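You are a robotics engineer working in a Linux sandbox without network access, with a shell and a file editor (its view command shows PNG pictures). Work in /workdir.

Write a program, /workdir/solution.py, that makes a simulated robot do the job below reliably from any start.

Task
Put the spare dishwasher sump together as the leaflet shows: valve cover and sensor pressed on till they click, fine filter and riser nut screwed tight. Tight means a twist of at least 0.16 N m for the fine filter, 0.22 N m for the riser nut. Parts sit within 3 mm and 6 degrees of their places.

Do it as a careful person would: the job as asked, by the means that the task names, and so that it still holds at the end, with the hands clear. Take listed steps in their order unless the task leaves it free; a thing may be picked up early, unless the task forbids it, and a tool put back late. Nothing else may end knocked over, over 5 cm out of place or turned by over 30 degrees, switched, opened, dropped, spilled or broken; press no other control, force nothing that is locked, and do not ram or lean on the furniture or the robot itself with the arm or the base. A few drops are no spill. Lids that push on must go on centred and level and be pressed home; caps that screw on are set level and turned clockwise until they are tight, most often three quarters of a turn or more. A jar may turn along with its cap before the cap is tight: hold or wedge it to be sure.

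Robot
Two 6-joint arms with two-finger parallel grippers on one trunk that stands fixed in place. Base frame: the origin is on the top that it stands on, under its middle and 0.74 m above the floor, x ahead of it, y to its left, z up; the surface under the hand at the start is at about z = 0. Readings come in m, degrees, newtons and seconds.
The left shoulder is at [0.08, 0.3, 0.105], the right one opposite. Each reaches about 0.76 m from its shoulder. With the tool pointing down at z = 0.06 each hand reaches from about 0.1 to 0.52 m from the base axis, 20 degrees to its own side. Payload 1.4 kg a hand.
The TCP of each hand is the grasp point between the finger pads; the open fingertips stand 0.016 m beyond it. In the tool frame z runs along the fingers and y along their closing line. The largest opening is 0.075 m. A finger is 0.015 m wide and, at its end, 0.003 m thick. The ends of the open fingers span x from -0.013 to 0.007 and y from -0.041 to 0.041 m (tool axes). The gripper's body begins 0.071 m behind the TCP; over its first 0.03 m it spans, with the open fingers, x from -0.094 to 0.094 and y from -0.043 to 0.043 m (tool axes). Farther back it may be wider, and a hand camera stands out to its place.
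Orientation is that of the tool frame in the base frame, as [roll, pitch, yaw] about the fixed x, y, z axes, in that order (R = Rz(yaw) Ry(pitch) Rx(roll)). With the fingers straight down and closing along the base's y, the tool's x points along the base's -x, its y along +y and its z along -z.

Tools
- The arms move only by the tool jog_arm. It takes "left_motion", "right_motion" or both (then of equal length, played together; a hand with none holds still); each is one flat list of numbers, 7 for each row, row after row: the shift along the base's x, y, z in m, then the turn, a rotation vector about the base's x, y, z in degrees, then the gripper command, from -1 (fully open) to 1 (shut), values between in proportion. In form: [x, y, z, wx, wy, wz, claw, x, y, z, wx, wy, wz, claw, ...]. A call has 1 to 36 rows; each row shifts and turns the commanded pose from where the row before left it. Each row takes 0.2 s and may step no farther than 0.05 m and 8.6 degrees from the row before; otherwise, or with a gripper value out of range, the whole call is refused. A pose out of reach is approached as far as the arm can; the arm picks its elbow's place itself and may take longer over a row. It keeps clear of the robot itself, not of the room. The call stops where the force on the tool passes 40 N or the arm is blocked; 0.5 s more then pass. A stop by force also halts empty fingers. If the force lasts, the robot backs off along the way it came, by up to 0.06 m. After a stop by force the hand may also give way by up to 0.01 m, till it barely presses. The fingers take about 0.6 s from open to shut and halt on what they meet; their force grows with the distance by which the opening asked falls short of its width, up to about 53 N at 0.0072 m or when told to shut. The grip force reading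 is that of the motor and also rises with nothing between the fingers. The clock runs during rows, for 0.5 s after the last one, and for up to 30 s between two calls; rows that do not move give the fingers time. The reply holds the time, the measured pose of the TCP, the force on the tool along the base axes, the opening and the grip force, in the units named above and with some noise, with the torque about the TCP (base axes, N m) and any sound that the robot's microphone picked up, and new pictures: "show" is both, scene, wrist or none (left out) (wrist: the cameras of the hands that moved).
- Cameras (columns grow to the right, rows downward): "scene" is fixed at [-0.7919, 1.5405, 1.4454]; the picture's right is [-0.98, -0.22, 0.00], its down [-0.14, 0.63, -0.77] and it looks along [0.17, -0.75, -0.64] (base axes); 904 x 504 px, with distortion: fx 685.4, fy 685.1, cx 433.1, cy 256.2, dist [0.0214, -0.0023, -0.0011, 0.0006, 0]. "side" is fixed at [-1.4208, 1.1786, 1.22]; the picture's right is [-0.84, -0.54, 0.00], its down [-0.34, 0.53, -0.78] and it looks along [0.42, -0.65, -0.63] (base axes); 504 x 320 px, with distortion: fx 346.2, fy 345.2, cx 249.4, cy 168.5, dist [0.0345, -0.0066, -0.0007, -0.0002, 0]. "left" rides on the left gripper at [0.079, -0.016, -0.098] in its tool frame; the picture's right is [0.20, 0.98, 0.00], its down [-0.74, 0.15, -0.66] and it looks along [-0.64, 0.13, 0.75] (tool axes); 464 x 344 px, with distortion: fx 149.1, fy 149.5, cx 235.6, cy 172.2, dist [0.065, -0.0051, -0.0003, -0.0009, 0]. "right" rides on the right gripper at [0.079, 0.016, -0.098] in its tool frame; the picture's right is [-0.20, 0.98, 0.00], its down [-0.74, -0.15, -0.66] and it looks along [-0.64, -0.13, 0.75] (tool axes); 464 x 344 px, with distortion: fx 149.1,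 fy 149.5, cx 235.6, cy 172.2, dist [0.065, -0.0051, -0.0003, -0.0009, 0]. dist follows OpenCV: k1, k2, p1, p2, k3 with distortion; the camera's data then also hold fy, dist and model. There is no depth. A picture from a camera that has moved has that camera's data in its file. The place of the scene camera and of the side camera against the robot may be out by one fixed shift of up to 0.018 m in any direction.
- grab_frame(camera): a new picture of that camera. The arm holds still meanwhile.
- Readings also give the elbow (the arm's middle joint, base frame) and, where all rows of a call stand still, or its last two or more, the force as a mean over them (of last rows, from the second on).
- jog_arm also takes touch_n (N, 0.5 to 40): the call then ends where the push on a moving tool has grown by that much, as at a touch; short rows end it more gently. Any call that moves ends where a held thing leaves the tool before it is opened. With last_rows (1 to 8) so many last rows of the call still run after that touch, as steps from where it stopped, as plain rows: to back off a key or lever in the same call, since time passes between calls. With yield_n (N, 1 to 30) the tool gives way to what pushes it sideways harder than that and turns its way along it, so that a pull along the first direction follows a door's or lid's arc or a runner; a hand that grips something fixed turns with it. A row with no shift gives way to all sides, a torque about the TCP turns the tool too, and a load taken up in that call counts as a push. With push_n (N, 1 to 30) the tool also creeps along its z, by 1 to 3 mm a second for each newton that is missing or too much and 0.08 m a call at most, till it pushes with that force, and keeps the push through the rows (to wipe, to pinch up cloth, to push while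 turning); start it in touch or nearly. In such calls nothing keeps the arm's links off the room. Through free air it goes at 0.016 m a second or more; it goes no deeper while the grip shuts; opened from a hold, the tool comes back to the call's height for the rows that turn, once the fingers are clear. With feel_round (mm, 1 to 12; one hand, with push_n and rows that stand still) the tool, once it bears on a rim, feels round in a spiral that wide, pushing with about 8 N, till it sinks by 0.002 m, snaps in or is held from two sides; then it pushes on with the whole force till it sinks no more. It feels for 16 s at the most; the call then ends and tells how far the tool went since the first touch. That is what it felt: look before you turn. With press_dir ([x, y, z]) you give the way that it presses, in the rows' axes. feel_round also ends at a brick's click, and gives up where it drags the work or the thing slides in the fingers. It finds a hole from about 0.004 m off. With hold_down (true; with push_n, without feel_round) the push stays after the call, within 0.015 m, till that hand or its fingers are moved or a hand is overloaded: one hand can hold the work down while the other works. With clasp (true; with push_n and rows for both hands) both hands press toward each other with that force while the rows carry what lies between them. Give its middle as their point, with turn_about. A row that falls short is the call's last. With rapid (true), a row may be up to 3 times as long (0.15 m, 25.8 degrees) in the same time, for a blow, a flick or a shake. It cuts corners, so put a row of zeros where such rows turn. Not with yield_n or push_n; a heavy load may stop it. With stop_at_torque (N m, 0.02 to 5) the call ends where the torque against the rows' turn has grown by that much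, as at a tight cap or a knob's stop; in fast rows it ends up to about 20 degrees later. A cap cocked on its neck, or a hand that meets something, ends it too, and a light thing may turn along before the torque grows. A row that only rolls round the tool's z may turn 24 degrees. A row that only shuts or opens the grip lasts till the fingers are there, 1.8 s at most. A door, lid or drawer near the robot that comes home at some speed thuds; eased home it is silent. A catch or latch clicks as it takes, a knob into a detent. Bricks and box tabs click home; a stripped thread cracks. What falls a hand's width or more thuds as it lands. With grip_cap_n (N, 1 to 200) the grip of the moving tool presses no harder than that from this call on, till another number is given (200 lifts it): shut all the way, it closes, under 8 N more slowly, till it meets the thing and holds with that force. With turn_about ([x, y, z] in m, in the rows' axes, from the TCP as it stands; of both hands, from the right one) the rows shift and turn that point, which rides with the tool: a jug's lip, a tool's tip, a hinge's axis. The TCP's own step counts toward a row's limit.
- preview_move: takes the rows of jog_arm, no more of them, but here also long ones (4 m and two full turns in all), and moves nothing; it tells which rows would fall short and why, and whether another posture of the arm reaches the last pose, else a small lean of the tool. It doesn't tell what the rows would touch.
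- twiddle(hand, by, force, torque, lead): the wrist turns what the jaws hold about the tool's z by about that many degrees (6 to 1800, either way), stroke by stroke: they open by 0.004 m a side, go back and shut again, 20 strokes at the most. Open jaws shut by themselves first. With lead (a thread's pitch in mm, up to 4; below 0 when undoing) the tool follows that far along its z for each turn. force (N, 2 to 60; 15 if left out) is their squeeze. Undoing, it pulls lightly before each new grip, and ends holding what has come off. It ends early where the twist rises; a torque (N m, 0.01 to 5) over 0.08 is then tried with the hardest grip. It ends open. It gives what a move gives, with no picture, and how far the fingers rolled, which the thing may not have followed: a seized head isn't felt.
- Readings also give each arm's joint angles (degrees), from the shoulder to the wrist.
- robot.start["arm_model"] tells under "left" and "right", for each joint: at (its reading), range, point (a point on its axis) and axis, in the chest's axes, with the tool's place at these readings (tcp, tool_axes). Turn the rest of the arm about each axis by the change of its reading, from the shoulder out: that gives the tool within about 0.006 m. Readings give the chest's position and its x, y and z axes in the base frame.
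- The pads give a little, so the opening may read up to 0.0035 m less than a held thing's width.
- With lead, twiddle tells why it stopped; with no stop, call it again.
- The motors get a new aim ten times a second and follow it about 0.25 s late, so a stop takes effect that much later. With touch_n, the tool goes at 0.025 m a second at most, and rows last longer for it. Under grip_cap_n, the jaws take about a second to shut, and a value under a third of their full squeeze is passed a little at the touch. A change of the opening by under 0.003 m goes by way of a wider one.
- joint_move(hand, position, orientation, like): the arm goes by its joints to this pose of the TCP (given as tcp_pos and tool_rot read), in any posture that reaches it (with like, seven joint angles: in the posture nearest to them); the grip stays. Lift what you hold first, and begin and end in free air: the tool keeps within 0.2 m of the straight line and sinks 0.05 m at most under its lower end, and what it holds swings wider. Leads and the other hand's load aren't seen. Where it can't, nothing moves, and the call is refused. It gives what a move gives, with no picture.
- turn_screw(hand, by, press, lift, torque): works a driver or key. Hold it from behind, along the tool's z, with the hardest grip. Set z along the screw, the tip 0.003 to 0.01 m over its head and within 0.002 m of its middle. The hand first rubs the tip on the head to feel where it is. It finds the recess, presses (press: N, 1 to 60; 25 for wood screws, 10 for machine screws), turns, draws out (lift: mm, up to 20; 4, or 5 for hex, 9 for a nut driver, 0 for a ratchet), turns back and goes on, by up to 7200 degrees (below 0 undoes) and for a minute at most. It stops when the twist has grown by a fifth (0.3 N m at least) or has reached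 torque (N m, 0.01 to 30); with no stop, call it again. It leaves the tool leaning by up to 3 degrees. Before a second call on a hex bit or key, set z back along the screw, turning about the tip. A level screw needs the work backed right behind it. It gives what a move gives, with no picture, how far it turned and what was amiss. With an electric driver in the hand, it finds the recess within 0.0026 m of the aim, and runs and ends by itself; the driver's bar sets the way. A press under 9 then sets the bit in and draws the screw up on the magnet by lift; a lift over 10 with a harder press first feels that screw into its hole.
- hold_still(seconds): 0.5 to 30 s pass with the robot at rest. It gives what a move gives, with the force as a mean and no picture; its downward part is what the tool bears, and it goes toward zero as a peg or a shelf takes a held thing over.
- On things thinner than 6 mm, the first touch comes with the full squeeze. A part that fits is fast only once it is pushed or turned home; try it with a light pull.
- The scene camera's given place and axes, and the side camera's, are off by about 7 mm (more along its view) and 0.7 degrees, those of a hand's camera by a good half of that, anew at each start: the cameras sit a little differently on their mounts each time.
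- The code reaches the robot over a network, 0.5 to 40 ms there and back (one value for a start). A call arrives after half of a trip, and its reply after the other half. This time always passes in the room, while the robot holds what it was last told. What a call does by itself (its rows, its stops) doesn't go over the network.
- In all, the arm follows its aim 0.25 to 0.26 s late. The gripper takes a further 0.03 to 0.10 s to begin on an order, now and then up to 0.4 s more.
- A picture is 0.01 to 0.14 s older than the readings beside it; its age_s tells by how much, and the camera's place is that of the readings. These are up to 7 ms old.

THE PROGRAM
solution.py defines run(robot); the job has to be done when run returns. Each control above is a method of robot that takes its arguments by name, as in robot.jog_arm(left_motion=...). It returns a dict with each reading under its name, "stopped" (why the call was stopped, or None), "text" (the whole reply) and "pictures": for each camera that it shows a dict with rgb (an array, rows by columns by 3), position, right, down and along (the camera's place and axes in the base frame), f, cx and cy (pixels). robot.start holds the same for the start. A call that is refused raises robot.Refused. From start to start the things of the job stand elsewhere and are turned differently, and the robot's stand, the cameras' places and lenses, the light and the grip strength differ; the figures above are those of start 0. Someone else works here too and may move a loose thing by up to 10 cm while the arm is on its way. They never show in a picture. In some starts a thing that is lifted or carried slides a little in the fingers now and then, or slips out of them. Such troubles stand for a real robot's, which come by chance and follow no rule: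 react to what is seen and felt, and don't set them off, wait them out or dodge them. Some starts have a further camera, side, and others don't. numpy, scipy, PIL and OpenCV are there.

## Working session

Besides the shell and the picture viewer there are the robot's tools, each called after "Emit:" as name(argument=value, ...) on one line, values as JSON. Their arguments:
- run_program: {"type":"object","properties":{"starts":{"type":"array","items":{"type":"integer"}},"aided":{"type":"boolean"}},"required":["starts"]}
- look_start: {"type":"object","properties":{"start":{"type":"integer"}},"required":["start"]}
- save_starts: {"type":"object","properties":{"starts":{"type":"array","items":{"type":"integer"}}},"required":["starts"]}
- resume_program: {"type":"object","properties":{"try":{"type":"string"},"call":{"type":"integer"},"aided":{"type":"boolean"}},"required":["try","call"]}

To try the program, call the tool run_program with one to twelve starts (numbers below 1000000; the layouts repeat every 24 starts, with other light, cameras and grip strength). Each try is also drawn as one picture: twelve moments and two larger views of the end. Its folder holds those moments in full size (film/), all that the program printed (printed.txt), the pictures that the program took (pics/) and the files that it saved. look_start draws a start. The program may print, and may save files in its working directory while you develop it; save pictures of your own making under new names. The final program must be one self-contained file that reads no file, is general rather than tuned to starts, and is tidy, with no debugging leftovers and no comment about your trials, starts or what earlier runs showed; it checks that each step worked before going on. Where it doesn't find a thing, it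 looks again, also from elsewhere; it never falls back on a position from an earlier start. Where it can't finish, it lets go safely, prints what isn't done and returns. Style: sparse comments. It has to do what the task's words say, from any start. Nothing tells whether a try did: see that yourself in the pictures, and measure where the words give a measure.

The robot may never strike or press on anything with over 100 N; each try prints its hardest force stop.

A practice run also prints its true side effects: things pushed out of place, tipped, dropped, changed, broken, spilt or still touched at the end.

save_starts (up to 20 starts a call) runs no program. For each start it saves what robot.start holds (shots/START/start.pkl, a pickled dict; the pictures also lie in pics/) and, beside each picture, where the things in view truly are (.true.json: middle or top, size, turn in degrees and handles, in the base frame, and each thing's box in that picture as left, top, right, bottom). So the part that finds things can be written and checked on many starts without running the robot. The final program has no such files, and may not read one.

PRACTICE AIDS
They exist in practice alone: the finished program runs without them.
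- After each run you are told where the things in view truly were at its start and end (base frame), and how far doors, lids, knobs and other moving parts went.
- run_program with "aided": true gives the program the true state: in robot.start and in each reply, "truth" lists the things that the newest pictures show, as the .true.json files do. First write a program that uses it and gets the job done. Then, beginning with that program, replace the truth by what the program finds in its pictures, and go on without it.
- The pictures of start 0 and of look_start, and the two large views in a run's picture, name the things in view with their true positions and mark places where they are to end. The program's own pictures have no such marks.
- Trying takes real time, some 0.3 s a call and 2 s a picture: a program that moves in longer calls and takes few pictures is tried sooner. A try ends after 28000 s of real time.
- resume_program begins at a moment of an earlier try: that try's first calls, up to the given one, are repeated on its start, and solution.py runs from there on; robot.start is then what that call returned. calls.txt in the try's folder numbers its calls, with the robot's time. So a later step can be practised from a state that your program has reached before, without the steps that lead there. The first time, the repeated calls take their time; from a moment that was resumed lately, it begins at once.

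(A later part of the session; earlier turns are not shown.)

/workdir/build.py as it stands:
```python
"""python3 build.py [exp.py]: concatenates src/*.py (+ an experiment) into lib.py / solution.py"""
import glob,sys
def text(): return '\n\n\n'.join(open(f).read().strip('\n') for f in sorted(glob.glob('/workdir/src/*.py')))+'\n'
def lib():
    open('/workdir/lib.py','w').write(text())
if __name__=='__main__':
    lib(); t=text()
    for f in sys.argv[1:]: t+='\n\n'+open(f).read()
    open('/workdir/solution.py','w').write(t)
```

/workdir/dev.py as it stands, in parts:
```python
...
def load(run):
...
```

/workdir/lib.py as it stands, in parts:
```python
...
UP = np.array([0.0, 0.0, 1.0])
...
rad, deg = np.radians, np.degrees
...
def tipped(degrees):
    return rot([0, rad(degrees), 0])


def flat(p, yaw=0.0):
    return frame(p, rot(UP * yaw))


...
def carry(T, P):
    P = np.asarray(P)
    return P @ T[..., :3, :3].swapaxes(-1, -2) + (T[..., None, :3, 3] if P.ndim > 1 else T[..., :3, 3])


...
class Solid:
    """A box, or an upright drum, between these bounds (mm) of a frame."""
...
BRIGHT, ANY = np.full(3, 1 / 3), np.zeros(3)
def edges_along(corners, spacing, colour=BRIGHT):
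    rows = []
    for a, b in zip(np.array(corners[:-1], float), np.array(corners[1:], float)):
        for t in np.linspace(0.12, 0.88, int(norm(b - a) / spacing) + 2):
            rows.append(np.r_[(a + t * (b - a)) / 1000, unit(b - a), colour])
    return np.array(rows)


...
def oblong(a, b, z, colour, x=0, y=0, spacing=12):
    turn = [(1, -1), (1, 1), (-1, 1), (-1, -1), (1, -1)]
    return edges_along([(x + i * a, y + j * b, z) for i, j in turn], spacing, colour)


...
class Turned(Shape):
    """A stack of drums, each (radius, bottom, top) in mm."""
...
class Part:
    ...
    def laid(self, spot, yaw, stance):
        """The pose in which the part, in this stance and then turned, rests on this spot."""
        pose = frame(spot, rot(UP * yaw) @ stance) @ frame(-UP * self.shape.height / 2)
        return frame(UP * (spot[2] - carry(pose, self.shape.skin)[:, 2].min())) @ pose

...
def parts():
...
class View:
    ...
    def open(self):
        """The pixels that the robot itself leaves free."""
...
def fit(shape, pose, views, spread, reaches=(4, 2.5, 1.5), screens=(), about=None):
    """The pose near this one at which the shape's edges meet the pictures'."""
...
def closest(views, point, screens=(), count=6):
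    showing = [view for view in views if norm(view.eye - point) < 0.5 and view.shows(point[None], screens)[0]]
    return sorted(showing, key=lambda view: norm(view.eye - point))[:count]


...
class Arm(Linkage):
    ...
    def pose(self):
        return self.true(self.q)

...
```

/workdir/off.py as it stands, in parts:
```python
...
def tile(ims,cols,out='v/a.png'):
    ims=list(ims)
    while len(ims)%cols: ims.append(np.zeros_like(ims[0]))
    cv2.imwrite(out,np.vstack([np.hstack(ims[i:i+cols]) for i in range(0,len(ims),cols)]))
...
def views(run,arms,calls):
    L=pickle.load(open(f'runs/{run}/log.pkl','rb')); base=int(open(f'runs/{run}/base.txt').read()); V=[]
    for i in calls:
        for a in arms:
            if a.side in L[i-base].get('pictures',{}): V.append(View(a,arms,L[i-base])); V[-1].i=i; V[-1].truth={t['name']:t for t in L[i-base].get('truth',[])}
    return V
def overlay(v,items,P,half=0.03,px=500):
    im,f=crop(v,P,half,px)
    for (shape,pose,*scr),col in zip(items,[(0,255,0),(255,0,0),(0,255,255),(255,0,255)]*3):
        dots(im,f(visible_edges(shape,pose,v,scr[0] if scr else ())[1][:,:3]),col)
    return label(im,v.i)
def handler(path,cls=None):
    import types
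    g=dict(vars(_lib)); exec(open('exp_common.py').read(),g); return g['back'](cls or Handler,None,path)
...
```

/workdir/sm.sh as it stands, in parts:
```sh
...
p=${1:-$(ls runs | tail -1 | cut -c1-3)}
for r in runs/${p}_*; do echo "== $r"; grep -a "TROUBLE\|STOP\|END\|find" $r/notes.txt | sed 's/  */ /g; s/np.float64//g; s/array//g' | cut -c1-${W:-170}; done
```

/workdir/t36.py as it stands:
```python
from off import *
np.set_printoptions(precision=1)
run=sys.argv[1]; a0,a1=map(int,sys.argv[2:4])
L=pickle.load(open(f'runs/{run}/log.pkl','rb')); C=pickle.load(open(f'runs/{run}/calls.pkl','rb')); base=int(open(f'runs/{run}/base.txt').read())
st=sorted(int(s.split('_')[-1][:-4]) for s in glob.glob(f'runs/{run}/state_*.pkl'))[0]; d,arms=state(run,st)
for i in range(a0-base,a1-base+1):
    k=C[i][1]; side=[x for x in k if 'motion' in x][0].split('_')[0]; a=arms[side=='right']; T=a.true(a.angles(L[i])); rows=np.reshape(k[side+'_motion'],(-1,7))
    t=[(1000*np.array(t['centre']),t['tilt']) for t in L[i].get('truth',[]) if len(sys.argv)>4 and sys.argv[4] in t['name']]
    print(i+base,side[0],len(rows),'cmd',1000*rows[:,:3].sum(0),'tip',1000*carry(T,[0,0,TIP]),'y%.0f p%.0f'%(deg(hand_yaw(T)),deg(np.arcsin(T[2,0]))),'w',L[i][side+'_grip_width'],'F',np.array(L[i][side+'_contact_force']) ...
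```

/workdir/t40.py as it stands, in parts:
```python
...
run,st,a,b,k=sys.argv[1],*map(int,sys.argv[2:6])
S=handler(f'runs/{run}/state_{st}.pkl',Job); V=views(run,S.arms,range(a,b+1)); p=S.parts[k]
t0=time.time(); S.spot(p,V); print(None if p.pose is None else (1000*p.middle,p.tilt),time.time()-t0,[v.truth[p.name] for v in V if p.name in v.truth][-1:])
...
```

```bash
cd /workdir && python3 t36.py 029_start85 122 134 cover | cut -c1-190; cat > t49.py <<'E'
import glob,pickle,numpy as np,sys
np.set_printoptions(precision=0,suppress=True)
# things that moved far from any hand
for r in sorted(glob.glob('runs/'+sys.argv[1]+'_*/log.pkl')):
    L=pickle.load(open(r,'rb')); last={}
    for i,x in enumerate(L):
        for t in x.get('truth',[]):
            c=np.array(t['centre']); n=t['name']
            if n in last and np.linalg.norm(c-last[n][1])>0.012 and 'towel' not in n and 'cloth' not in n:
                held=any(y[s+'_grip_force']>3 or y[s+'_grip_width']<0.009 for y in L[max(last[n][0]-1,0):i+1] for s in('left','right'))
                if not held: print(r[5:16],last[n][0],i,'t%.0f'%x['t'],n,1000*last[n][1],1000*c,t['tilt'],'hand %.0f'%(1000*min(np.linalg.norm(np.array(x[s+'_tcp_pos'])-last[n][1]) for s in('left','right'))))
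            last[n]=(i,c)
E
python3 t49.py "0[02][489756]"
```

```text
122 l 17 cmd [-208.9   54.4  -42.2] tip [ 54.4 164.7  37.4] y-45 p-0 w 0.0416 F [ 0.1 -0.4  0.2] {}   (array([ 67., 168.,   8.]), 0)
123 l 1 cmd [0. 0. 0.] tip [ 54.3 164.7  37.4] y-45 p-0 w 0.0416 F [ 0.5 -0.5  0.7] {'show': 'wrist'}   (array([ 67., 168.,   8.]), 0)
124 l 2 cmd [  0.6   0.4 -20.6] tip [ 55.9 164.5  17.9] y-46 p0 w 0.0416 F [-0.3  0.   1.5] {}   (array([105., 223.,   8.]), 0)
125 l 1 cmd [-0.9  0.9 -0.8] tip [ 55.2 167.1  16. ] y-45 p0 w 0.0416 F [ 0.1 -0.8 -0.4] {}   (array([106., 225.,   8.]), 0)
126 l 1 cmd [-0.1 -1.6  1.1] tip [ 55.5 166.5  16.7] y-45 p-0 w 0.0416 F [-0.3 -0.3 -0.3] {}   (array([106., 225.,   8.]), 0)
127 l 1 cmd [-0.3 -1.1  0.3] tip [ 55.4 166.3  17. ] y-45 p0 w 0.0416 F [ 0.1  1.4 -0.8] {}   (array([106., 225.,   8.]), 0)
128 l 1 cmd [-0.4 -0.9  0.1] tip [ 55.2 165.1  17. ] y-46 p-0 w 0.0416 F [0.5 1.3 0.1] {}   (array([106., 225.,   8.]), 0)
129 l 2 cmd [ -0.1   0.3 -14. ] tip [ 54.4 163.8   4.1] y-46 p-0 w 0.0416 F [ 0.1 -0.5 -0.4] {'touch_n': 7}   (array([106., 225.,   8.]), 0)
130 l 1 cmd [ 0.9  1.6 -1.1] tip [ 55.1 164.6   3.6] y-46 p-0 w 0.0416 F [ 0.4 -1.4 -0.3] {}   (array([106., 225.,   8.]), 0)
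131 l 1 cmd [-0.1  0.8 -0.5] tip [ 55.8 166.2   2.2] y-46 p0 w 0.0416 F [ 0.6  1.1 -0.2] {}   (array([106., 225.,   8.]), 0)
132 l 1 cmd [-0.8 -0.8  1. ] tip [ 55.2 164.8   2.9] y-45 p-0 w 0.0416 F [ 0.2  0.4 -0.9] {}   (array([106., 225.,   8.]), 0)
133 l 2 cmd [0. 0. 0.] tip [ 55.5 164.4   3.9] y-45 p-0 w 0.0 F [ 0.7 -0.7  0.8] {'grip_cap_n': 40}   (array([106., 225.,   8.]), 0)
134 l 2 cmd [0. 0. 0.] tip [ 55.2 165.3   3.4] y-45 p-0 w 0.0101 F [-0.5  0.2  0. ] {}   (array([106., 225.,   8.]), 0)
009_start24 70 71 t156 riser seal [321. 107. 118.] [304. 150.  44.] 180 hand 24
024_start25 72 73 t176 riser seal [265. 154.  79.] [266. 153.  57.] 0 hand 4
024_start28 78 79 t178 riser seal [291. 143.  80.] [292. 144.  57.] 0 hand 11
024_start29 38 39 t90 fine filter [ 244. -111.   38.] [ 311. -122.   38.] 0 hand 193
025_start31 71 72 t173 riser seal [324. 104.  79.] [325. 104.  57.] 0 hand 2
025_start33 23 24 t61 coarse strainer [344. -97.  29.] [314. -45.  29.] 0 hand 107
025_start33 24 25 t62 coarse strainer [314. -45.  29.] [299. -20.  29.] 0 hand 128
025_start33 70 71 t164 riser seal [353. 142.  78.] [354. 143.  57.] 0 hand 3
025_start33 116 117 t296 coarse strainer [302. -21.  29.] [313. -35.  29.] 0 hand 398
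025_start33 173 174 t504 coarse strainer [324. -34.  29.] [336. -38.  32.] 10 hand 136
025_start33 179 180 t510 coarse strainer [338. -38.  32.] [349. -34.  29.] 0 hand 150
025_start34 0 1 t2 fine filter [ 374. -198.   38.] [ 308. -228.   38.] 0 hand 122
027_start52 73 74 t163 riser seal [291. 144.  79.] [292. 144.  57.] 0 hand 6
027_start55 72 73 t155 riser seal [325. 104.  79.] [326. 105.  57.] 0 hand 2
027_start57 73 74 t163 riser seal [352. 142.  80.] [354. 143.  57.] 0 hand 2
027_start57 158 159 t368 water sensor [166. -41.  10.] [170.   8.  10.] 0 hand 52
027_start57 159 160 t369 water sensor [170.   8.  10.] [174.  57.  10.] 0 hand 73
027_start62 73 74 t153 riser seal [320. 111.  78.] [321. 111.  57.] 0 hand 5
028_start52 75 76 t183 riser seal [292. 144.  78.] [292. 144.  57.] 0 hand 12
028_start54 74 75 t175 riser seal [ 299. -250.   78.] [ 299. -250.   57.] 0 hand 3
028_start58 86 87 t195 riser seal [307. -39.  79.] [308. -38.  57.] 0 hand 11
028_start65 77 78 t178 riser seal [ 318. -176.   79.] [ 318. -175.   57.] 0 hand 2
029_start73 75 76 t164 riser seal [265. 153.  79.] [266. 153.  57.] 0 hand 4
029_start75 79 80 t173 riser seal [304. 108.  78.] [305. 108.  57.] 0 hand 7
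029_start77 64 65 t154 riser seal [318. 108.  80.] [319. 107.  57.] 0 hand 22
029_start80 19 20 t50 fine filter [ 327. -125.   38.] [287. -41.  38.] 0 hand 88
029_start80 68 69 t172 riser seal [318. 111.  80.] [319. 110.  57.] 0 hand 10
029_start83 67 68 t164 riser seal [352. 143.  80.] [354. 142.  57.] 0 hand 5
029_start84 78 79 t172 riser seal [353. 143.  78.] [354. 143.  57.] 0 hand 2
029_start85 73 74 t160 riser seal [318. 119.  80.] [319. 119.  57.] 0 hand 10
029_start85 123 124 t227 valve cover [ 67. 168.   8.] [105. 223.   8.] 0 hand 34
```

```bash
cd /workdir && python3 t36.py 029_start72 356 367 strainer | cut -c1-210; grep -a "" runs/029_start72/notes.txt | awk '$1>=356 && $1<=460' | sed 's/  */ /g; s/np.float64//g' | cut -c1-130; for r in 75 77; do grep -a "" runs/029_start$r/notes.txt | awk '$1>=135 && $1<=200' | sed 's/  */ /g; s/np.float64//g' | cut -c1-130 | head -16; done
```

```text
356 r 2 cmd [ -0.8   2.1 -20.1] tip [ 375.  -167.1   51.8] y-41 p0 w 0.0199 F [-1.5 -0.2  0.1] {}   (array([ 376., -162.,   29.]), 0)
357 r 1 cmd [ 0.2 -1.2  1.2] tip [ 374.8 -167.4   52.1] y-41 p0 w 0.0199 F [1.  0.4 0.8] {}   (array([ 376., -162.,   29.]), 0)
358 r 1 cmd [ 0.4 -0.9  0.9] tip [ 375.1 -168.6   52. ] y-41 p0 w 0.0199 F [-0.7 -0.7 -0.7] {}   (array([ 376., -162.,   29.]), 0)
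359 r 2 cmd [  0.    0.3 -13.1] tip [ 376.3 -167.9   41.3] y-41 p-0 w 0.0199 F [-0.3  1.   0.6] {'touch_n': 7}   (array([ 376., -162.,   29.]), 0)
360 r 1 cmd [-1.1 -0.4 -2.3] tip [ 374.8 -168.8   38. ] y-41 p0 w 0.0199 F [0.2 0.3 0.4] {}   (array([ 376., -162.,   29.]), 0)
361 r 1 cmd [0.4 0.5 1. ] tip [ 374.5 -168.6   38.6] y-41 p0 w 0.0199 F [-1.6 -0.6 -1. ] {}   (array([ 376., -162.,   29.]), 0)
362 r 2 cmd [0. 0. 0.] tip [ 375.  -168.3   38.8] y-41 p0 w 0.007 F [0.5 0.2 0.5] {'grip_cap_n': 40}   (array([ 376., -162.,   29.]), 0)
363 r 5 cmd [ 0.1 -0.1 32.1] tip [ 375.  -168.3   67.7] y-41 p0 w 0.007 F [ 0.1  0.9 -0.8] {}   (array([ 376., -162.,   58.]), 0)
364 r 1 cmd [0. 0. 0.] tip [ 374.9 -167.9   67.9] y-41 p0 w 0.007 F [ 0.9 -0.2 -0.3] {'show': 'wrist'}   (array([ 376., -162.,   58.]), 0)
365 r 19 cmd [-237.6  201.     3.7] tip [140.   39.4  72.9] y-30 p-0 w 0.0 F [1.  1.7 0.6] {}   (array([209.,  18.,  25.]), 179)
366 r 1 cmd [0. 0. 0.] tip [140.   38.   71.7] y-30 p-0 w 0.0 F [ 0.1 -0.9  0.6] {'show': 'wrist'}  the held thing left the tool; the commanded   (array([209.,  18.,  25.]), 180)
367 r 4 cmd [0. 0. 0.] tip [140.   38.   71.7] y-30 p-0 w 0.0 F [ 0.1  0.  -0.1] {}   (array([209.,  18.,  25.]), 180)
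359 down [-1.1 -0.4 -2.3 -0.2 2.2 -1.5]
362 grip 0.007 38.5 [ 0.2 0. 0.2 0. -0.2 -1.5]
364 inhand 0.76 [-0.9 0.1 -0.1 7.9 -7.3 6.7] 0.007 (array([ 0.3, 6.3, -0.2]), 0)
366 TROUBLE coarse strainer it has slipped out of the fingers
366 KEEP
372 find_sump 0.53 [-0. -0.2 1.7 -3.5 -1.2 -1.4]
379 spot coarse strainer 0 [209. 15. 0.] 0.3 0.98 0.0001554
379 spot coarse strainer 0.01 [206. 15. 10.] 0.32 0.98 0.01011
379 spot coarse strainer 0.006 [209. 15. 6.] 0.45 0.98 0.8982
379 spot coarse strainer 0.025 [200. 18. 25.] 0.32 0.8 -0.05084
409 spot coarse strainer 0 [209. 15. 0.] 0.27 0.85 0.008461
409 spot coarse strainer 0 [344. 372. 4.] 0.14 0.25 -0.04132
409 spot coarse strainer 0.01 [209. 15. 10.] 0.24 0.8 -0.02158
409 spot coarse strainer 0.01 [338. 375. 14.] 0.09 0.24 0.02344
409 spot coarse strainer 0.006 [209. 15. 6.] 0.32 0.87 0.8935
409 spot coarse strainer 0.006 [341. 372. 10.] 0.14 0.32 0.9191
409 spot coarse strainer 0.025 [203. 15. 25.] 0.17 0.66 -0.08808
409 spot coarse strainer 0.025 [254. 219. 89.9] 0.21 0.15 0.02528
409 find coarse strainer None
409 TROUBLE coarse strainer the coarse strainer is nowhere to be seen
409 KEEP
414 find_sump 0.57 [ 0.5 -0.5 0.1 -1.7 -1.1 -3.2]
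421 spot coarse strainer 0 [206. 9. 0.] 0.47 0.79 -0.001747
421 spot coarse strainer 0 [362. 420. 4.] 0.38 0.72 -0.03348
421 spot coarse strainer 0 [359. 390. 4.] 0.27 0.87 0.9996
421 spot coarse strainer 0.01 [212. 15. 10.] 0.5 0.77 -0.01096
421 spot coarse strainer 0.01 [359. 372. 14.] 0.34 0.79 -0.006564
421 spot coarse strainer 0.01 [362. 399. 14.] 0.41 0.79 -0.001996
421 spot coarse strainer 0.006 [209. 12. 6.] 0.4 0.78 0.6611
421 spot coarse strainer 0.006 [362. 405. 10.] 0.26 0.74 0.3904
421 spot coarse strainer 0.025 [221. 27. 25.] 0.22 0.57 -0.01271
421 spot coarse strainer 0.025 [362. 351. 29.] 0.29 0.72 0.02505
421 find coarse strainer (array([206.5, 9. , 24.9]), (90.10007947810763))
421 KEEP
421 extract 0.3135 0.06085 -130.9 [0. 0. 0.]
423 hover coarse strainer 0.29 [ 0.3 0.6 -0. 0.1 -0. -4.7]
430 spot coarse strainer 0 [212. 15. 0.] 0.3 0.85 -0.03757
430 spot coarse strainer 0 [350. 315. 4.] 0 0 1
430 spot coarse strainer 0 [281. 228. 65.1] 0 0 1
430 spot coarse strainer 0.01 [209. 15. 10.] 0.39 0.92 0.999
430 spot coarse strainer 0.01 [341. 300. 14.] 0 0 1
430 spot coarse strainer 0.006 [212. 15. 6.] 0.37 0.91 0.9061
430 spot coarse strainer 0.006 [344. 306. 10.] 0 0 0.9063
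430 spot coarse strainer 0.025 [206. 12. 25.] 0.2 0.68 -0.07747
430 spot coarse strainer 0.025 [326. 282. 25.] 0 0 1
459 spot coarse strainer 0 [212. 15. 0.] 0.28 0.91 -0.07038
459 spot coarse strainer 0 [344. 378. 4.] 0.11 0.24 0.05906
459 spot coarse strainer 0.01 [209. 15. 10.] 0.26 0.83 0.02404
459 spot coarse strainer 0.01 [338. 375. 14.] 0.12 0.31 0.03718
459 spot coarse strainer 0.01 [374. 321. 14.] 0.18 0.18 0.005357
459 spot coarse strainer 0.006 [212. 15. 6.] 0.35 0.91 0.8885
459 spot coarse strainer 0.006 [338. 378. 10.] 0.12 0.27 0.57
459 spot coarse strainer 0.025 [203. 12. 25.] 0.2 0.65 -0.05616
459 spot coarse strainer 0.025 [365. 333. 29.] 0.13 0.53 -0.01747
459 spot coarse strainer 0.025 [254. 219. 90.1] 0.2 0.14 0.05846
459 spot coarse strainer 0.025 [323. 381. 29.] 0.12 0.14 0.01405
459 find coarse strainer None
459 TROUBLE coarse strainer the coarse strainer is nowhere to be seen
459 KEEP
137 press [ -0.4 -0.5 -2.7 -11.2 -2.1 0.8] [ 1. 1.2 10.6] snap
139 sump 0.87 [-0.1 -0.9 0.4 -0.6 -0. 0.5]
139 place water sensor 0.59 [ 0.3 0.5 -0.7 -6.7 -0.1 -0. ] {'centre': [0.256, 0.095, 0.051], 'size': [0.016, 0.016, 0.019], 'tilt'
139 KEEP
142 hover valve cover 0.93 [ 0.4 0.8 -0.1 0. -0. -0. ]
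144 down [-0.2 0.6 -0.1 1. 0.2 -0.1]
145 grip 0.0283 34.3 [ 0.1 0.6 1.3 2.2 -6.8 -1.9]
147 inhand 0.35 [-0.3 -0.2 0. -3.9 -8.3 0.1] 0.0283 (array([-2.2, -0.6, 0.9]), 0)
149 inhand 0.97 [ 0.4 0.1 -0.4 0.1 -11.3 -0. ] 0.0283 (array([-1.9, -0.2, -0.7]), 2)
149 sump 0.94 [-1.7 0.6 0.6 1.9 0.1 0.8]
155 peck [ 0.1 -0. -0.4 -7.9 1.6 4.3] [0.9 1.4 2.3]
156 peck [-0.1 -0.9 -0.2 -6.4 2.6 2.7] [0.3 0. 1.8]
157 peck [-0.2 -0.3 -0.1 -2. -0.6 2.6] [-0.7 -0.6 1.8]
158 peck [-0.5 -0.5 -0.4 -4.4 -0.1 2.6] [1.5 2.8 0.2]
159 peck [ 0.5 -0. -0.1 6.4 -3. -4.3] [1.1 0.4 1.6]
160 peck [-0.3 0.6 -0.3 0.9 1.6 -2.5] [0.7 1.8 2.1]
139 down [-2.3 -1.2 -2.1 -1.3 7.8 -0.4]
143 grip 0.0286 37.7 [ 1.9 0.7 2.3 4.2 -6.6 -9.3]
145 inhand 0.65 [ 0.7 -0.3 -0.3 3.3 16.5 0.3] 0.0286 (array([15.9, -1.7, -0.1]), 1)
147 inhand 0.85 [ 0.5 0.3 0. 10.1 20.8 -0.2] 0.0286 (array([15.1, -2.7, -0.4]), 2)
147 sump 0.82 [-0.4 0.6 0.7 1.1 0.9 3.6]
153 peck [ 0.1 -0.8 0.2 -38.2 11.7 -2. ] [1. 1.8 2.7]
154 peck [ 0.8 0.4 0.2 -12.1 1.7 -2.8] [1.2 1.5 3.5]
155 peck [ 0.4 1.4 0.3 -6.9 -1.7 -3. ] [1.4 2.2 3.1]
156 peck [-0.1 0.7 -3.6 -8.8 -1.7 4.1] [ 0. -0.1 -0.6]
157 peck [ 1.4 3.1 -3.8 3.3 2. 1.8] [1.1 1. 1.1]
158 peck [ 0.9 3.2 -9. -7. 3.5 -3. ] [1.1 1.5 0.5]
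159 peck [ 0.1 4. -9.8 -7. 3.5 -3. ] [-1.7 -2.9 -2.1]
160 peck [ 1. 3.3 -11.6 -8.7 3.5 -4.7] [-1.7 -4.4 -2.1]
161 peck [ 1.1 3.3 -12.3 -10.6 7.1 2.3] [1.3 0.8 0.2]
162 peck [ 1.6 3.5 -14.3 -10.6 7.1 2.3] [-0.4 0.6 -0.8]
163 peck [ 1.8 4. -17.2 -21. 12.1 -2.6] [-1.4 -5. -2.5]
```

```bash
cd /workdir && python3 t36.py 029_start77 148 166 cover | cut -c1-210;  python3 t36.py 029_start75 149 160 cover | cut -c1-210; grep -a "" runs/029_start75/notes.txt | awk '$1>=196 && $1<=260' | sed 's/  */ /g; s/np.float64//g' | cut -c1-170 | head -30
```

```text
148 r 2 cmd [ -0.2  -0.9 -14.4] tip [253.4 142.9  56.1] y-179 p-1 w 0.0286 F [-0.6  0.8  0.4] {}   (array([267., 141.,  64.]), 2)
149 r 1 cmd [ 0.2 -0.3 -0.9] tip [253.3 142.8  56. ] y-179 p-1 w 0.0286 F [-0.1  0.2 -0.3] {}   (array([267., 141.,  64.]), 2)
150 r 1 cmd [ 0.3 -0.2 -0.8] tip [254.4 142.7  55.2] y-179 p-1 w 0.0286 F [-0.1  1.  -0.1] {}   (array([268., 141.,  63.]), 1)
151 r 1 cmd [-0.8 -0.1  0. ] tip [254.4 141.4  52.9] y-179 p-1 w 0.0286 F [-2.4 -5.2 -1.2] {}   (array([268., 140.,  61.]), 1)
152 r 1 cmd [-0.8  1.   2.3] tip [251.8 143.1  52.6] y-179 p-1 w 0.0286 F [-1.4 -3.2 -1.6] {}   (array([267., 141.,  60.]), 2)
153 r 3 cmd [-0.   0.2 -6.3] tip [253.2 142.7  51. ] y-179 p-1 w 0.0286 F [1.  1.8 2.7] {}   (array([267., 141.,  59.]), 2)
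154 r 6 cmd [-0.3 -0.6  0. ] tip [252.5 141.6  51. ] y-179 p-2 w 0.0286 F [1.2 1.5 3.5] {}   (array([267., 139.,  59.]), 2)
155 r 6 cmd [ 0.6 -0.3  0. ] tip [252.9 140.5  51. ] y-179 p-2 w 0.0286 F [1.4 2.2 3.1] {}   (array([267., 139.,  59.]), 2)
156 r 6 cmd [0.5 1.4 0. ] tip [253.4 141.2  54.9] y-179 p-2 w 0.0286 F [ 0.  -0.1 -0.6] {}   (array([267., 140.,  62.]), 2)
157 r 6 cmd [-0.8  0.2  0. ] tip [251.9 138.8  55.1] y-179 p-2 w 0.0286 F [1.1 1.  1.1] {}   (array([267., 137.,  62.]), 2)
158 r 6 cmd [1.7 1.8 0. ] tip [252.4 138.7  60.2] y-179 p-1 w 0.0286 F [1.1 1.5 0.5] {}   (array([267., 137.,  67.]), 2)
159 r 6 cmd [0.2 2.9 0.1] tip [253.2 138.   61. ] y-179 p-1 w 0.0286 F [-1.7 -2.9 -2.1] {}   (array([267., 137.,  69.]), 2)
160 r 6 cmd [-0.3  1.7  0. ] tip [252.2 138.6  62.8] y-179 p-1 w 0.0286 F [-1.7 -4.4 -2.1] {}   (array([267., 137.,  70.]), 2)
161 r 6 cmd [1.6 2.6 0. ] tip [252.2 138.7  63.6] y-179 p-1 w 0.0286 F [1.3 0.8 0.2] {}   (array([267., 137.,  71.]), 1)
162 r 6 cmd [-0.4  2.4  0.1] tip [251.7 138.4  65.6] y-179 p-1 w 0.0286 F [-0.4  0.6 -0.8] {}   (array([267., 136.,  73.]), 1)
163 r 6 cmd [1.7 1.3 0. ] tip [251.5 137.9  68.4] y-179 p-1 w 0.0286 F [-1.4 -5.  -2.5] {}   (array([267., 136.,  76.]), 1)
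164 r 6 cmd [1.3 3.7 0.1] tip [252.  137.9  68.7] y-179 p-1 w 0.0286 F [-0.5 -0.7  0.1] {}   (array([267., 136.,  76.]), 1)
165 r 6 cmd [-0.2  1.8  0.1] tip [251.4 137.9  69.1] y-179 p-1 w 0.0286 F [ 1.  -0.2 -0.7] {}   (array([267., 135.,  76.]), 1)
166 r 6 cmd [2.5 2.5 0. ] tip [251.7 137.7  69.1] y-179 p-1 w 0.0286 F [ 0.4  1.6 -0.4] {}   (array([267., 135.,  76.]), 1)
149 r 1 cmd [0. 0. 0.] tip [260.  141.8  69.1] y-56 p1 w 0.0283 F [0.6 0.2 0.7] {'show': 'wrist'}   (array([258., 141.,  75.]), 2)
150 r 2 cmd [ -3.1   0.3 -12.6] tip [257.  142.1  58.3] y-56 p1 w 0.0283 F [0.2 2.5 1. ] {}   (array([255., 141.,  64.]), 1)
151 r 1 cmd [-0.2 -0.3 -2.1] tip [256.8 140.9  54.1] y-56 p1 w 0.0283 F [ 0.3 -0.9  0.5] {}   (array([254., 141.,  60.]), 1)
152 r 1 cmd [-0.1  0.7  2. ] tip [256.6 141.5  53.9] y-56 p1 w 0.0283 F [-0.2 -0.2 -0.4] {}   (array([254., 141.,  60.]), 1)
153 r 1 cmd [0.1 0.2 2.2] tip [256.  141.8  55.1] y-56 p1 w 0.0283 F [-1.1 -1.2 -1.1] {}   (array([254., 141.,  61.]), 1)
154 r 1 cmd [ 0.7 -0.1  1. ] tip [256.9 142.   55.6] y-56 p1 w 0.0283 F [0.5 2.5 0. ] {}   (array([254., 142.,  61.]), 1)
155 r 3 cmd [-0.1  0.1 -8.4] tip [256.7 141.7  52.6] y-56 p1 w 0.0283 F [0.9 1.4 2.3] {}   (array([254., 141.,  58.]), 1)
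156 r 6 cmd [-0.2  0.2  0.1] tip [256.8 142.6  52.3] y-56 p1 w 0.0283 F [0.3 0.  1.8] {}   (array([254., 142.,  58.]), 1)
157 r 6 cmd [ 0.1 -1.1  0. ] tip [256.9 142.   52.3] y-56 p1 w 0.0283 F [-0.7 -0.6  1.8] {}   (array([254., 142.,  58.]), 1)
158 r 6 cmd [0.2 0.3 0. ] tip [257.2 142.2  52.6] y-56 p1 w 0.0283 F [1.5 2.8 0.2] {}   (array([254., 142.,  58.]), 1)
159 r 6 cmd [-1.  -0.6  0. ] tip [256.2 141.7  52.3] y-56 p1 w 0.0283 F [1.1 0.4 1.6] {}   (array([254., 141.,  58.]), 1)
160 r 6 cmd [ 1.1 -0.3 -0.1] tip [257.  141.1  52.5] y-56 p1 w 0.0283 F [0.7 1.8 2.1] {}   (array([254., 141.,  58.]), 1)
196 peck [ 0.2 1.5 -0.1 2.9 -1.2 1. ] [1.6 0.6 1.4]
197 peck [-0.8 -1.3 -0.3 0.9 1.5 1. ] [0.7 1. 1.5]
198 peck [ 1.4 0. -0.1 2.8 -1.4 1. ] [1.9 1.4 2.9]
198 TROUBLE valve cover it does not go in
198 KEEP
201 inhand 1 [ 0.1 0. -0.7 1.8 -15.3 -0. ] 0.0283 (array([-1.7, -0. , -0.9]), 0)
204 setdown [-0.7 -0.3 1.9 -2.3 -1.8 3.2] valve cover {'centre': [0.136, 0.06, 0.009], 'size': [0.03, 0.03, 0.016], 'tilt': 1}
211 find_sump 0.86 [-0.2 -0.7 -0.1 0.2 -0.7 -1.6]
211 KEEP
213 hover valve cover 0.83 [-2.4 -7.4 0.2 -0. -0. -0. ]
219 down [-0.3 0.2 -1.6 7.2 7.5 -7.4]
221 grip 0.0286 35 [-0.4 -0.8 2.3 -1. -5.8 1.1]
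223 inhand 0.77 [ 0.4 0.5 -1.5 -1. -47.5 0.3] 0.0286 (array([-3.6, -0.2, -0.8]), 0)
225 inhand 0.97 [ -0. -0.3 -0.3 -0.2 -22.4 -0.2] 0.0286 (array([-2.7, -0.3, -1.2]), 2)
225 sump 0.92 [ 0.7 1.3 -0.2 -0.1 1.7 4. ]
228 peck [ 0.4 0.6 2.7 5.8 -2. 2.5] [-0.1 -0.1 1.3]
229 more [ 0.3 0.3 4.2 6.5 -0.3 0.8] [ 0. -0.2 3.6]
232 sump 0.94 [0.2 1.4 0.3 1.2 1.9 4.1]
232 place valve cover 0.92 [ 0.6 0.1 1.3 -1.2 -1.4 0. ] {'centre': [0.255, 0.142, 0.053], 'size': [0.03, 0.03, 0.016], 'tilt': 0} 0.96
232 KEEP
236 press [-0.6 -0.4 -1.7 0.6 2.3 2.2] [ 1.1 1.3 10.9] snap
238 sump 0.92 [0.1 0.2 0.3 0. 0.8 0.1]
238 place valve cover 0.78 [0.1 0.1 0.9 9.7 2.9 0.2] {'centre': [0.255, 0.141, 0.051], 'size': [0.03, 0.03, 0.016], 'tilt': 0} 0.95
238 KEEP
240 hover sieve plate 0.84 [-0.3 0.9 0.1 -0.8 0.5 -0.7]
242 down [ 0.9 -0.4 0.3 -0.5 0.7 -2.8]
245 grip 0.0094 59.2 [ 0.3 -0. 0.6 -0.1 -1. -2.8]
247 inhand 0.83 [-0.5 0.4 -0.3 10.6 -8.4 7. ] 0.0094 (array([-3.7, 0.8, 0.2]), 5)
249 inhand 0.77 [-0. 0.1 0. -3.3 4.3 0.3] 0.0094 (array([-4.5, -0.3, 0.6]), 4)
249 sump 0.87 [ 1. 1. 0.2 -0.1 0.1 0.5]
```

```bash
cd /workdir && python3 - <<'E'
import pickle
L=pickle.load(open('runs/029_start77/log.pkl','rb'))
for i in range(146,168): print(i,L[i]['right_joint angles'],[l[50:] for l in L[i]['text'].split('\n') if 'reach' in l or 'leant' in l])
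print(L[0]['arm_model']['right']['range'])
E
```

```text
146 [68.8, 45.9, 0.0, 48.0, 83.6, 87.9, -111.3] []
147 [68.8, 45.9, 0.0, 48.0, 83.6, 87.9, -111.3] []
148 [68.6, 47.1, 0.0, 48.9, 83.0, 87.5, -111.9] []
149 [68.6, 47.1, 0.0, 48.9, 83.0, 87.5, -111.9] []
150 [68.5, 47.2, 0.0, 48.9, 83.0, 87.5, -112.0] []
151 [68.4, 47.3, 0.0, 49.1, 83.0, 87.5, -112.2] []
152 [68.7, 47.3, 0.0, 49.2, 82.9, 87.2, -112.1] []
153 [68.5, 47.1, 0.0, 49.9, 82.2, 87.2, -112.2] []
154 [68.5, 49.4, 0.0, 45.8, 85.7, 87.2, -112.2] []
155 [68.4, 49.7, 0.0, 45.0, 86.4, 87.1, -112.3] []
156 [68.4, 50.2, 0.0, 43.3, 87.5, 87.1, -112.0] ['arm can: row 2 (row 2: joint 4 at its end (1 is at the shoulder); short by 0.005 m and 0.0 degrees)']
157 [68.6, 50.0, 0.0, 43.6, 88.0, 87.5, -111.8] ['arm can: row 2 (row 2: joint 4 at its end (1 is at the shoulder); short by 0.006 m and 1.0 degrees)']
158 [68.5, 49.1, 0.0, 44.1, 87.8, 87.4, -112.3] ['arm can: row 2 (row 2: joint 4 at its end (1 is at the shoulder); short by 0.006 m and 0.0 degrees)']
159 [68.4, 49.2, 0.0, 43.7, 88.2, 87.4, -112.3] ['arm can: row 1 (row 1: joint 4 at its end (1 is at the shoulder); short by 0.005 m and 0.0 degrees)']
160 [68.5, 49.2, 0.0, 43.4, 88.4, 87.4, -112.3] ['arm can: row 1 (row 1: joint 4 at its end (1 is at the shoulder); short by 0.005 m and 0.0 degrees)']
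161 [68.5, 49.0, 0.0, 43.5, 88.2, 87.5, -111.8] ['arm can: row 1 (row 1: joint 4 at its end (1 is at the shoulder); short by 0.005 m and 1.0 degrees)']
162 [68.6, 49.0, 0.0, 43.1, 88.6, 87.5, -111.8] ['arm can: row 1 (row 1: joint 4 at its end (1 is at the shoulder); short by 0.005 m and 1.0 degrees)']
163 [68.6, 47.7, 0.0, 44.9, 87.5, 87.6, -112.0] ['arm can: row 1 (row 1: joint 4 at its end (1 is at the shoulder); short by 0.005 m and 1.0 degrees)']
164 [68.5, 47.6, 0.0, 44.9, 87.5, 87.5, -112.0] ['arm can: row 1 (row 1: joint 4 at its end (1 is at the shoulder); short by 0.008 m and 1.0 degrees)']
165 [68.6, 47.6, 0.0, 44.8, 87.6, 87.5, -112.0] ['arm can: row 1 (row 1: joint 4 at its end (1 is at the shoulder); short by 0.006 m and 1.0 degrees)']
166 [68.6, 47.6, 0.0, 44.8, 87.6, 87.5, -112.0] ['arm can: row 1 (row 1: joint 4 at its end (1 is at the shoulder); short by 0.006 m and 1.0 degrees)']
167 [68.6, 47.6, 0.0, 44.8, 87.6, 87.5, -112.0] ['arm can: row 1 (row 1: joint 4 at its end (1 is at the shoulder); short by 0.006 m and 1.0 degrees)']
[[-148.0, 173.0], [-88.0, 118.0], [0.0, 0.0], [2.0, 175.0], [-88.0, 88.0], [2.0, 178.0], [-118.0, 118.0]]
```

```bash
cd /workdir; cat > t50.py <<'E'
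from off import *
from scipy.optimize import least_squares
np.set_printoptions(precision=1)
blue=0.7*np.array([-1,0,1])
def mk(rb=18.5,ch=2.5,cw=2.5,fz=31,fr=25.2,ft=33.5,a=16,b=3.5,top=49.9):
    lines=[oblong(a,b,z,ANY,spacing=4) for z in (ft+0.1,top+0.1)]+[edges_along([(i*a,j*b,ft+1),(i*a,j*b,top)],4,ANY) for i in (-1,1) for j in (-1,1)]
    return Turned([(rb-cw,0,ch),(rb,ch,fz),(fr,fz,ft)],blue,lines,[Solid((-a,a),(-b,b),(ft,top))])
sh=mk(); ims=[]
for run,st,a,b,tilt in (('028_start52',434,435,480,80),('029_start72',366,367,409,180)):
    S=handler(f'runs/{run}/state_{st}.pkl',Job); V=views(run,S.arms,range(a,b)); p=S.parts[7]
    P={'028_start52':[0.104,0.131,0.0],'029_start72':[0.208,0.012,0]}[run]; W=closest(V,np.array(P)+0.025*UP,count=6)
    bare=copy(sh); bare.lines=sh.lines[:0]; bare.solids=sh.solids[:3]
    F=[fit(bare,p.laid(np.array(P),yaw,tipped(tilt)),W,[0.006,0.006,0.001,0.03,0.03,0.3*(tilt<170)],(8,5,3,2,1.5)) for yaw in rad(range(0,360 if tilt<170 else 1,20))]
    print([round(f.share,2) for f in F]); f=max(F,key=lambda f:f.merit)
    G=[fit(sh,f.pose@flat((0,0,0),s),W,[0.0005]*3+[0.01]*3,(1.5,)) for s in rad(range(0,180,6))]; print([round(f.share,2) for f in G]); f=max(G,key=lambda f:f.merit)
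    ims+=[overlay(v,[(sh,f.pose)],carry(f.pose,UP*0.025),0.04,330) for v in W[:4]]
tile(ims,4)
E
python3 t50.py
```

```text
[np.float64(0.33), np.float64(0.33), np.float64(0.2), np.float64(0.28), np.float64(0.29), np.float64(0.21), np.float64(0.53), np.float64(0.57), np.float64(0.57), np.float64(0.22), np.float64(0.3), np.float64(0.34), np.float64(0.29), np.float64(0.22), np.float64(0.25), np.float64(0.2), np.float64(0.25), np.float64(0.33)]
[np.float64(0.52), np.float64(0.5), np.float64(0.52), np.float64(0.56), np.float64(0.57), np.float64(0.49), np.float64(0.48), np.float64(0.49), np.float64(0.5), np.float64(0.51), np.float64(0.5), np.float64(0.48), np.float64(0.48), np.float64(0.48), np.float64(0.47), np.float64(0.49), np.float64(0.49), np.float64(0.49), np.float64(0.47), np.float64(0.48), np.float64(0.47), np.float64(0.48), np.float64(0.47), np.float64(0.46), np.float64(0.47), np.float64(0.49), np.float64(0.48), np.float64(0.49), np.float64(0.51), np.float64(0.5)]
[np.float64(0.86)]
[np.float64(0.85), np.float64(0.85), np.float64(0.83), np.float64(0.83), np.float64(0.85), np.float64(0.85), np.float64(0.86), np.float64(0.83), np.float64(0.82), np.float64(0.84), np.float64(0.85), np.float64(0.86), np.float64(0.84), np.float64(0.83), np.float64(0.85), np.float64(0.87), np.float64(0.86), np.float64(0.84), np.float64(0.83), np.float64(0.85), np.float64(0.86), np.float64(0.87), np.float64(0.84), np.float64(0.83), np.float64(0.86), np.float64(0.85), np.float64(0.85), np.float64(0.84), np.float64(0.82), np.float64(0.84)]
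```

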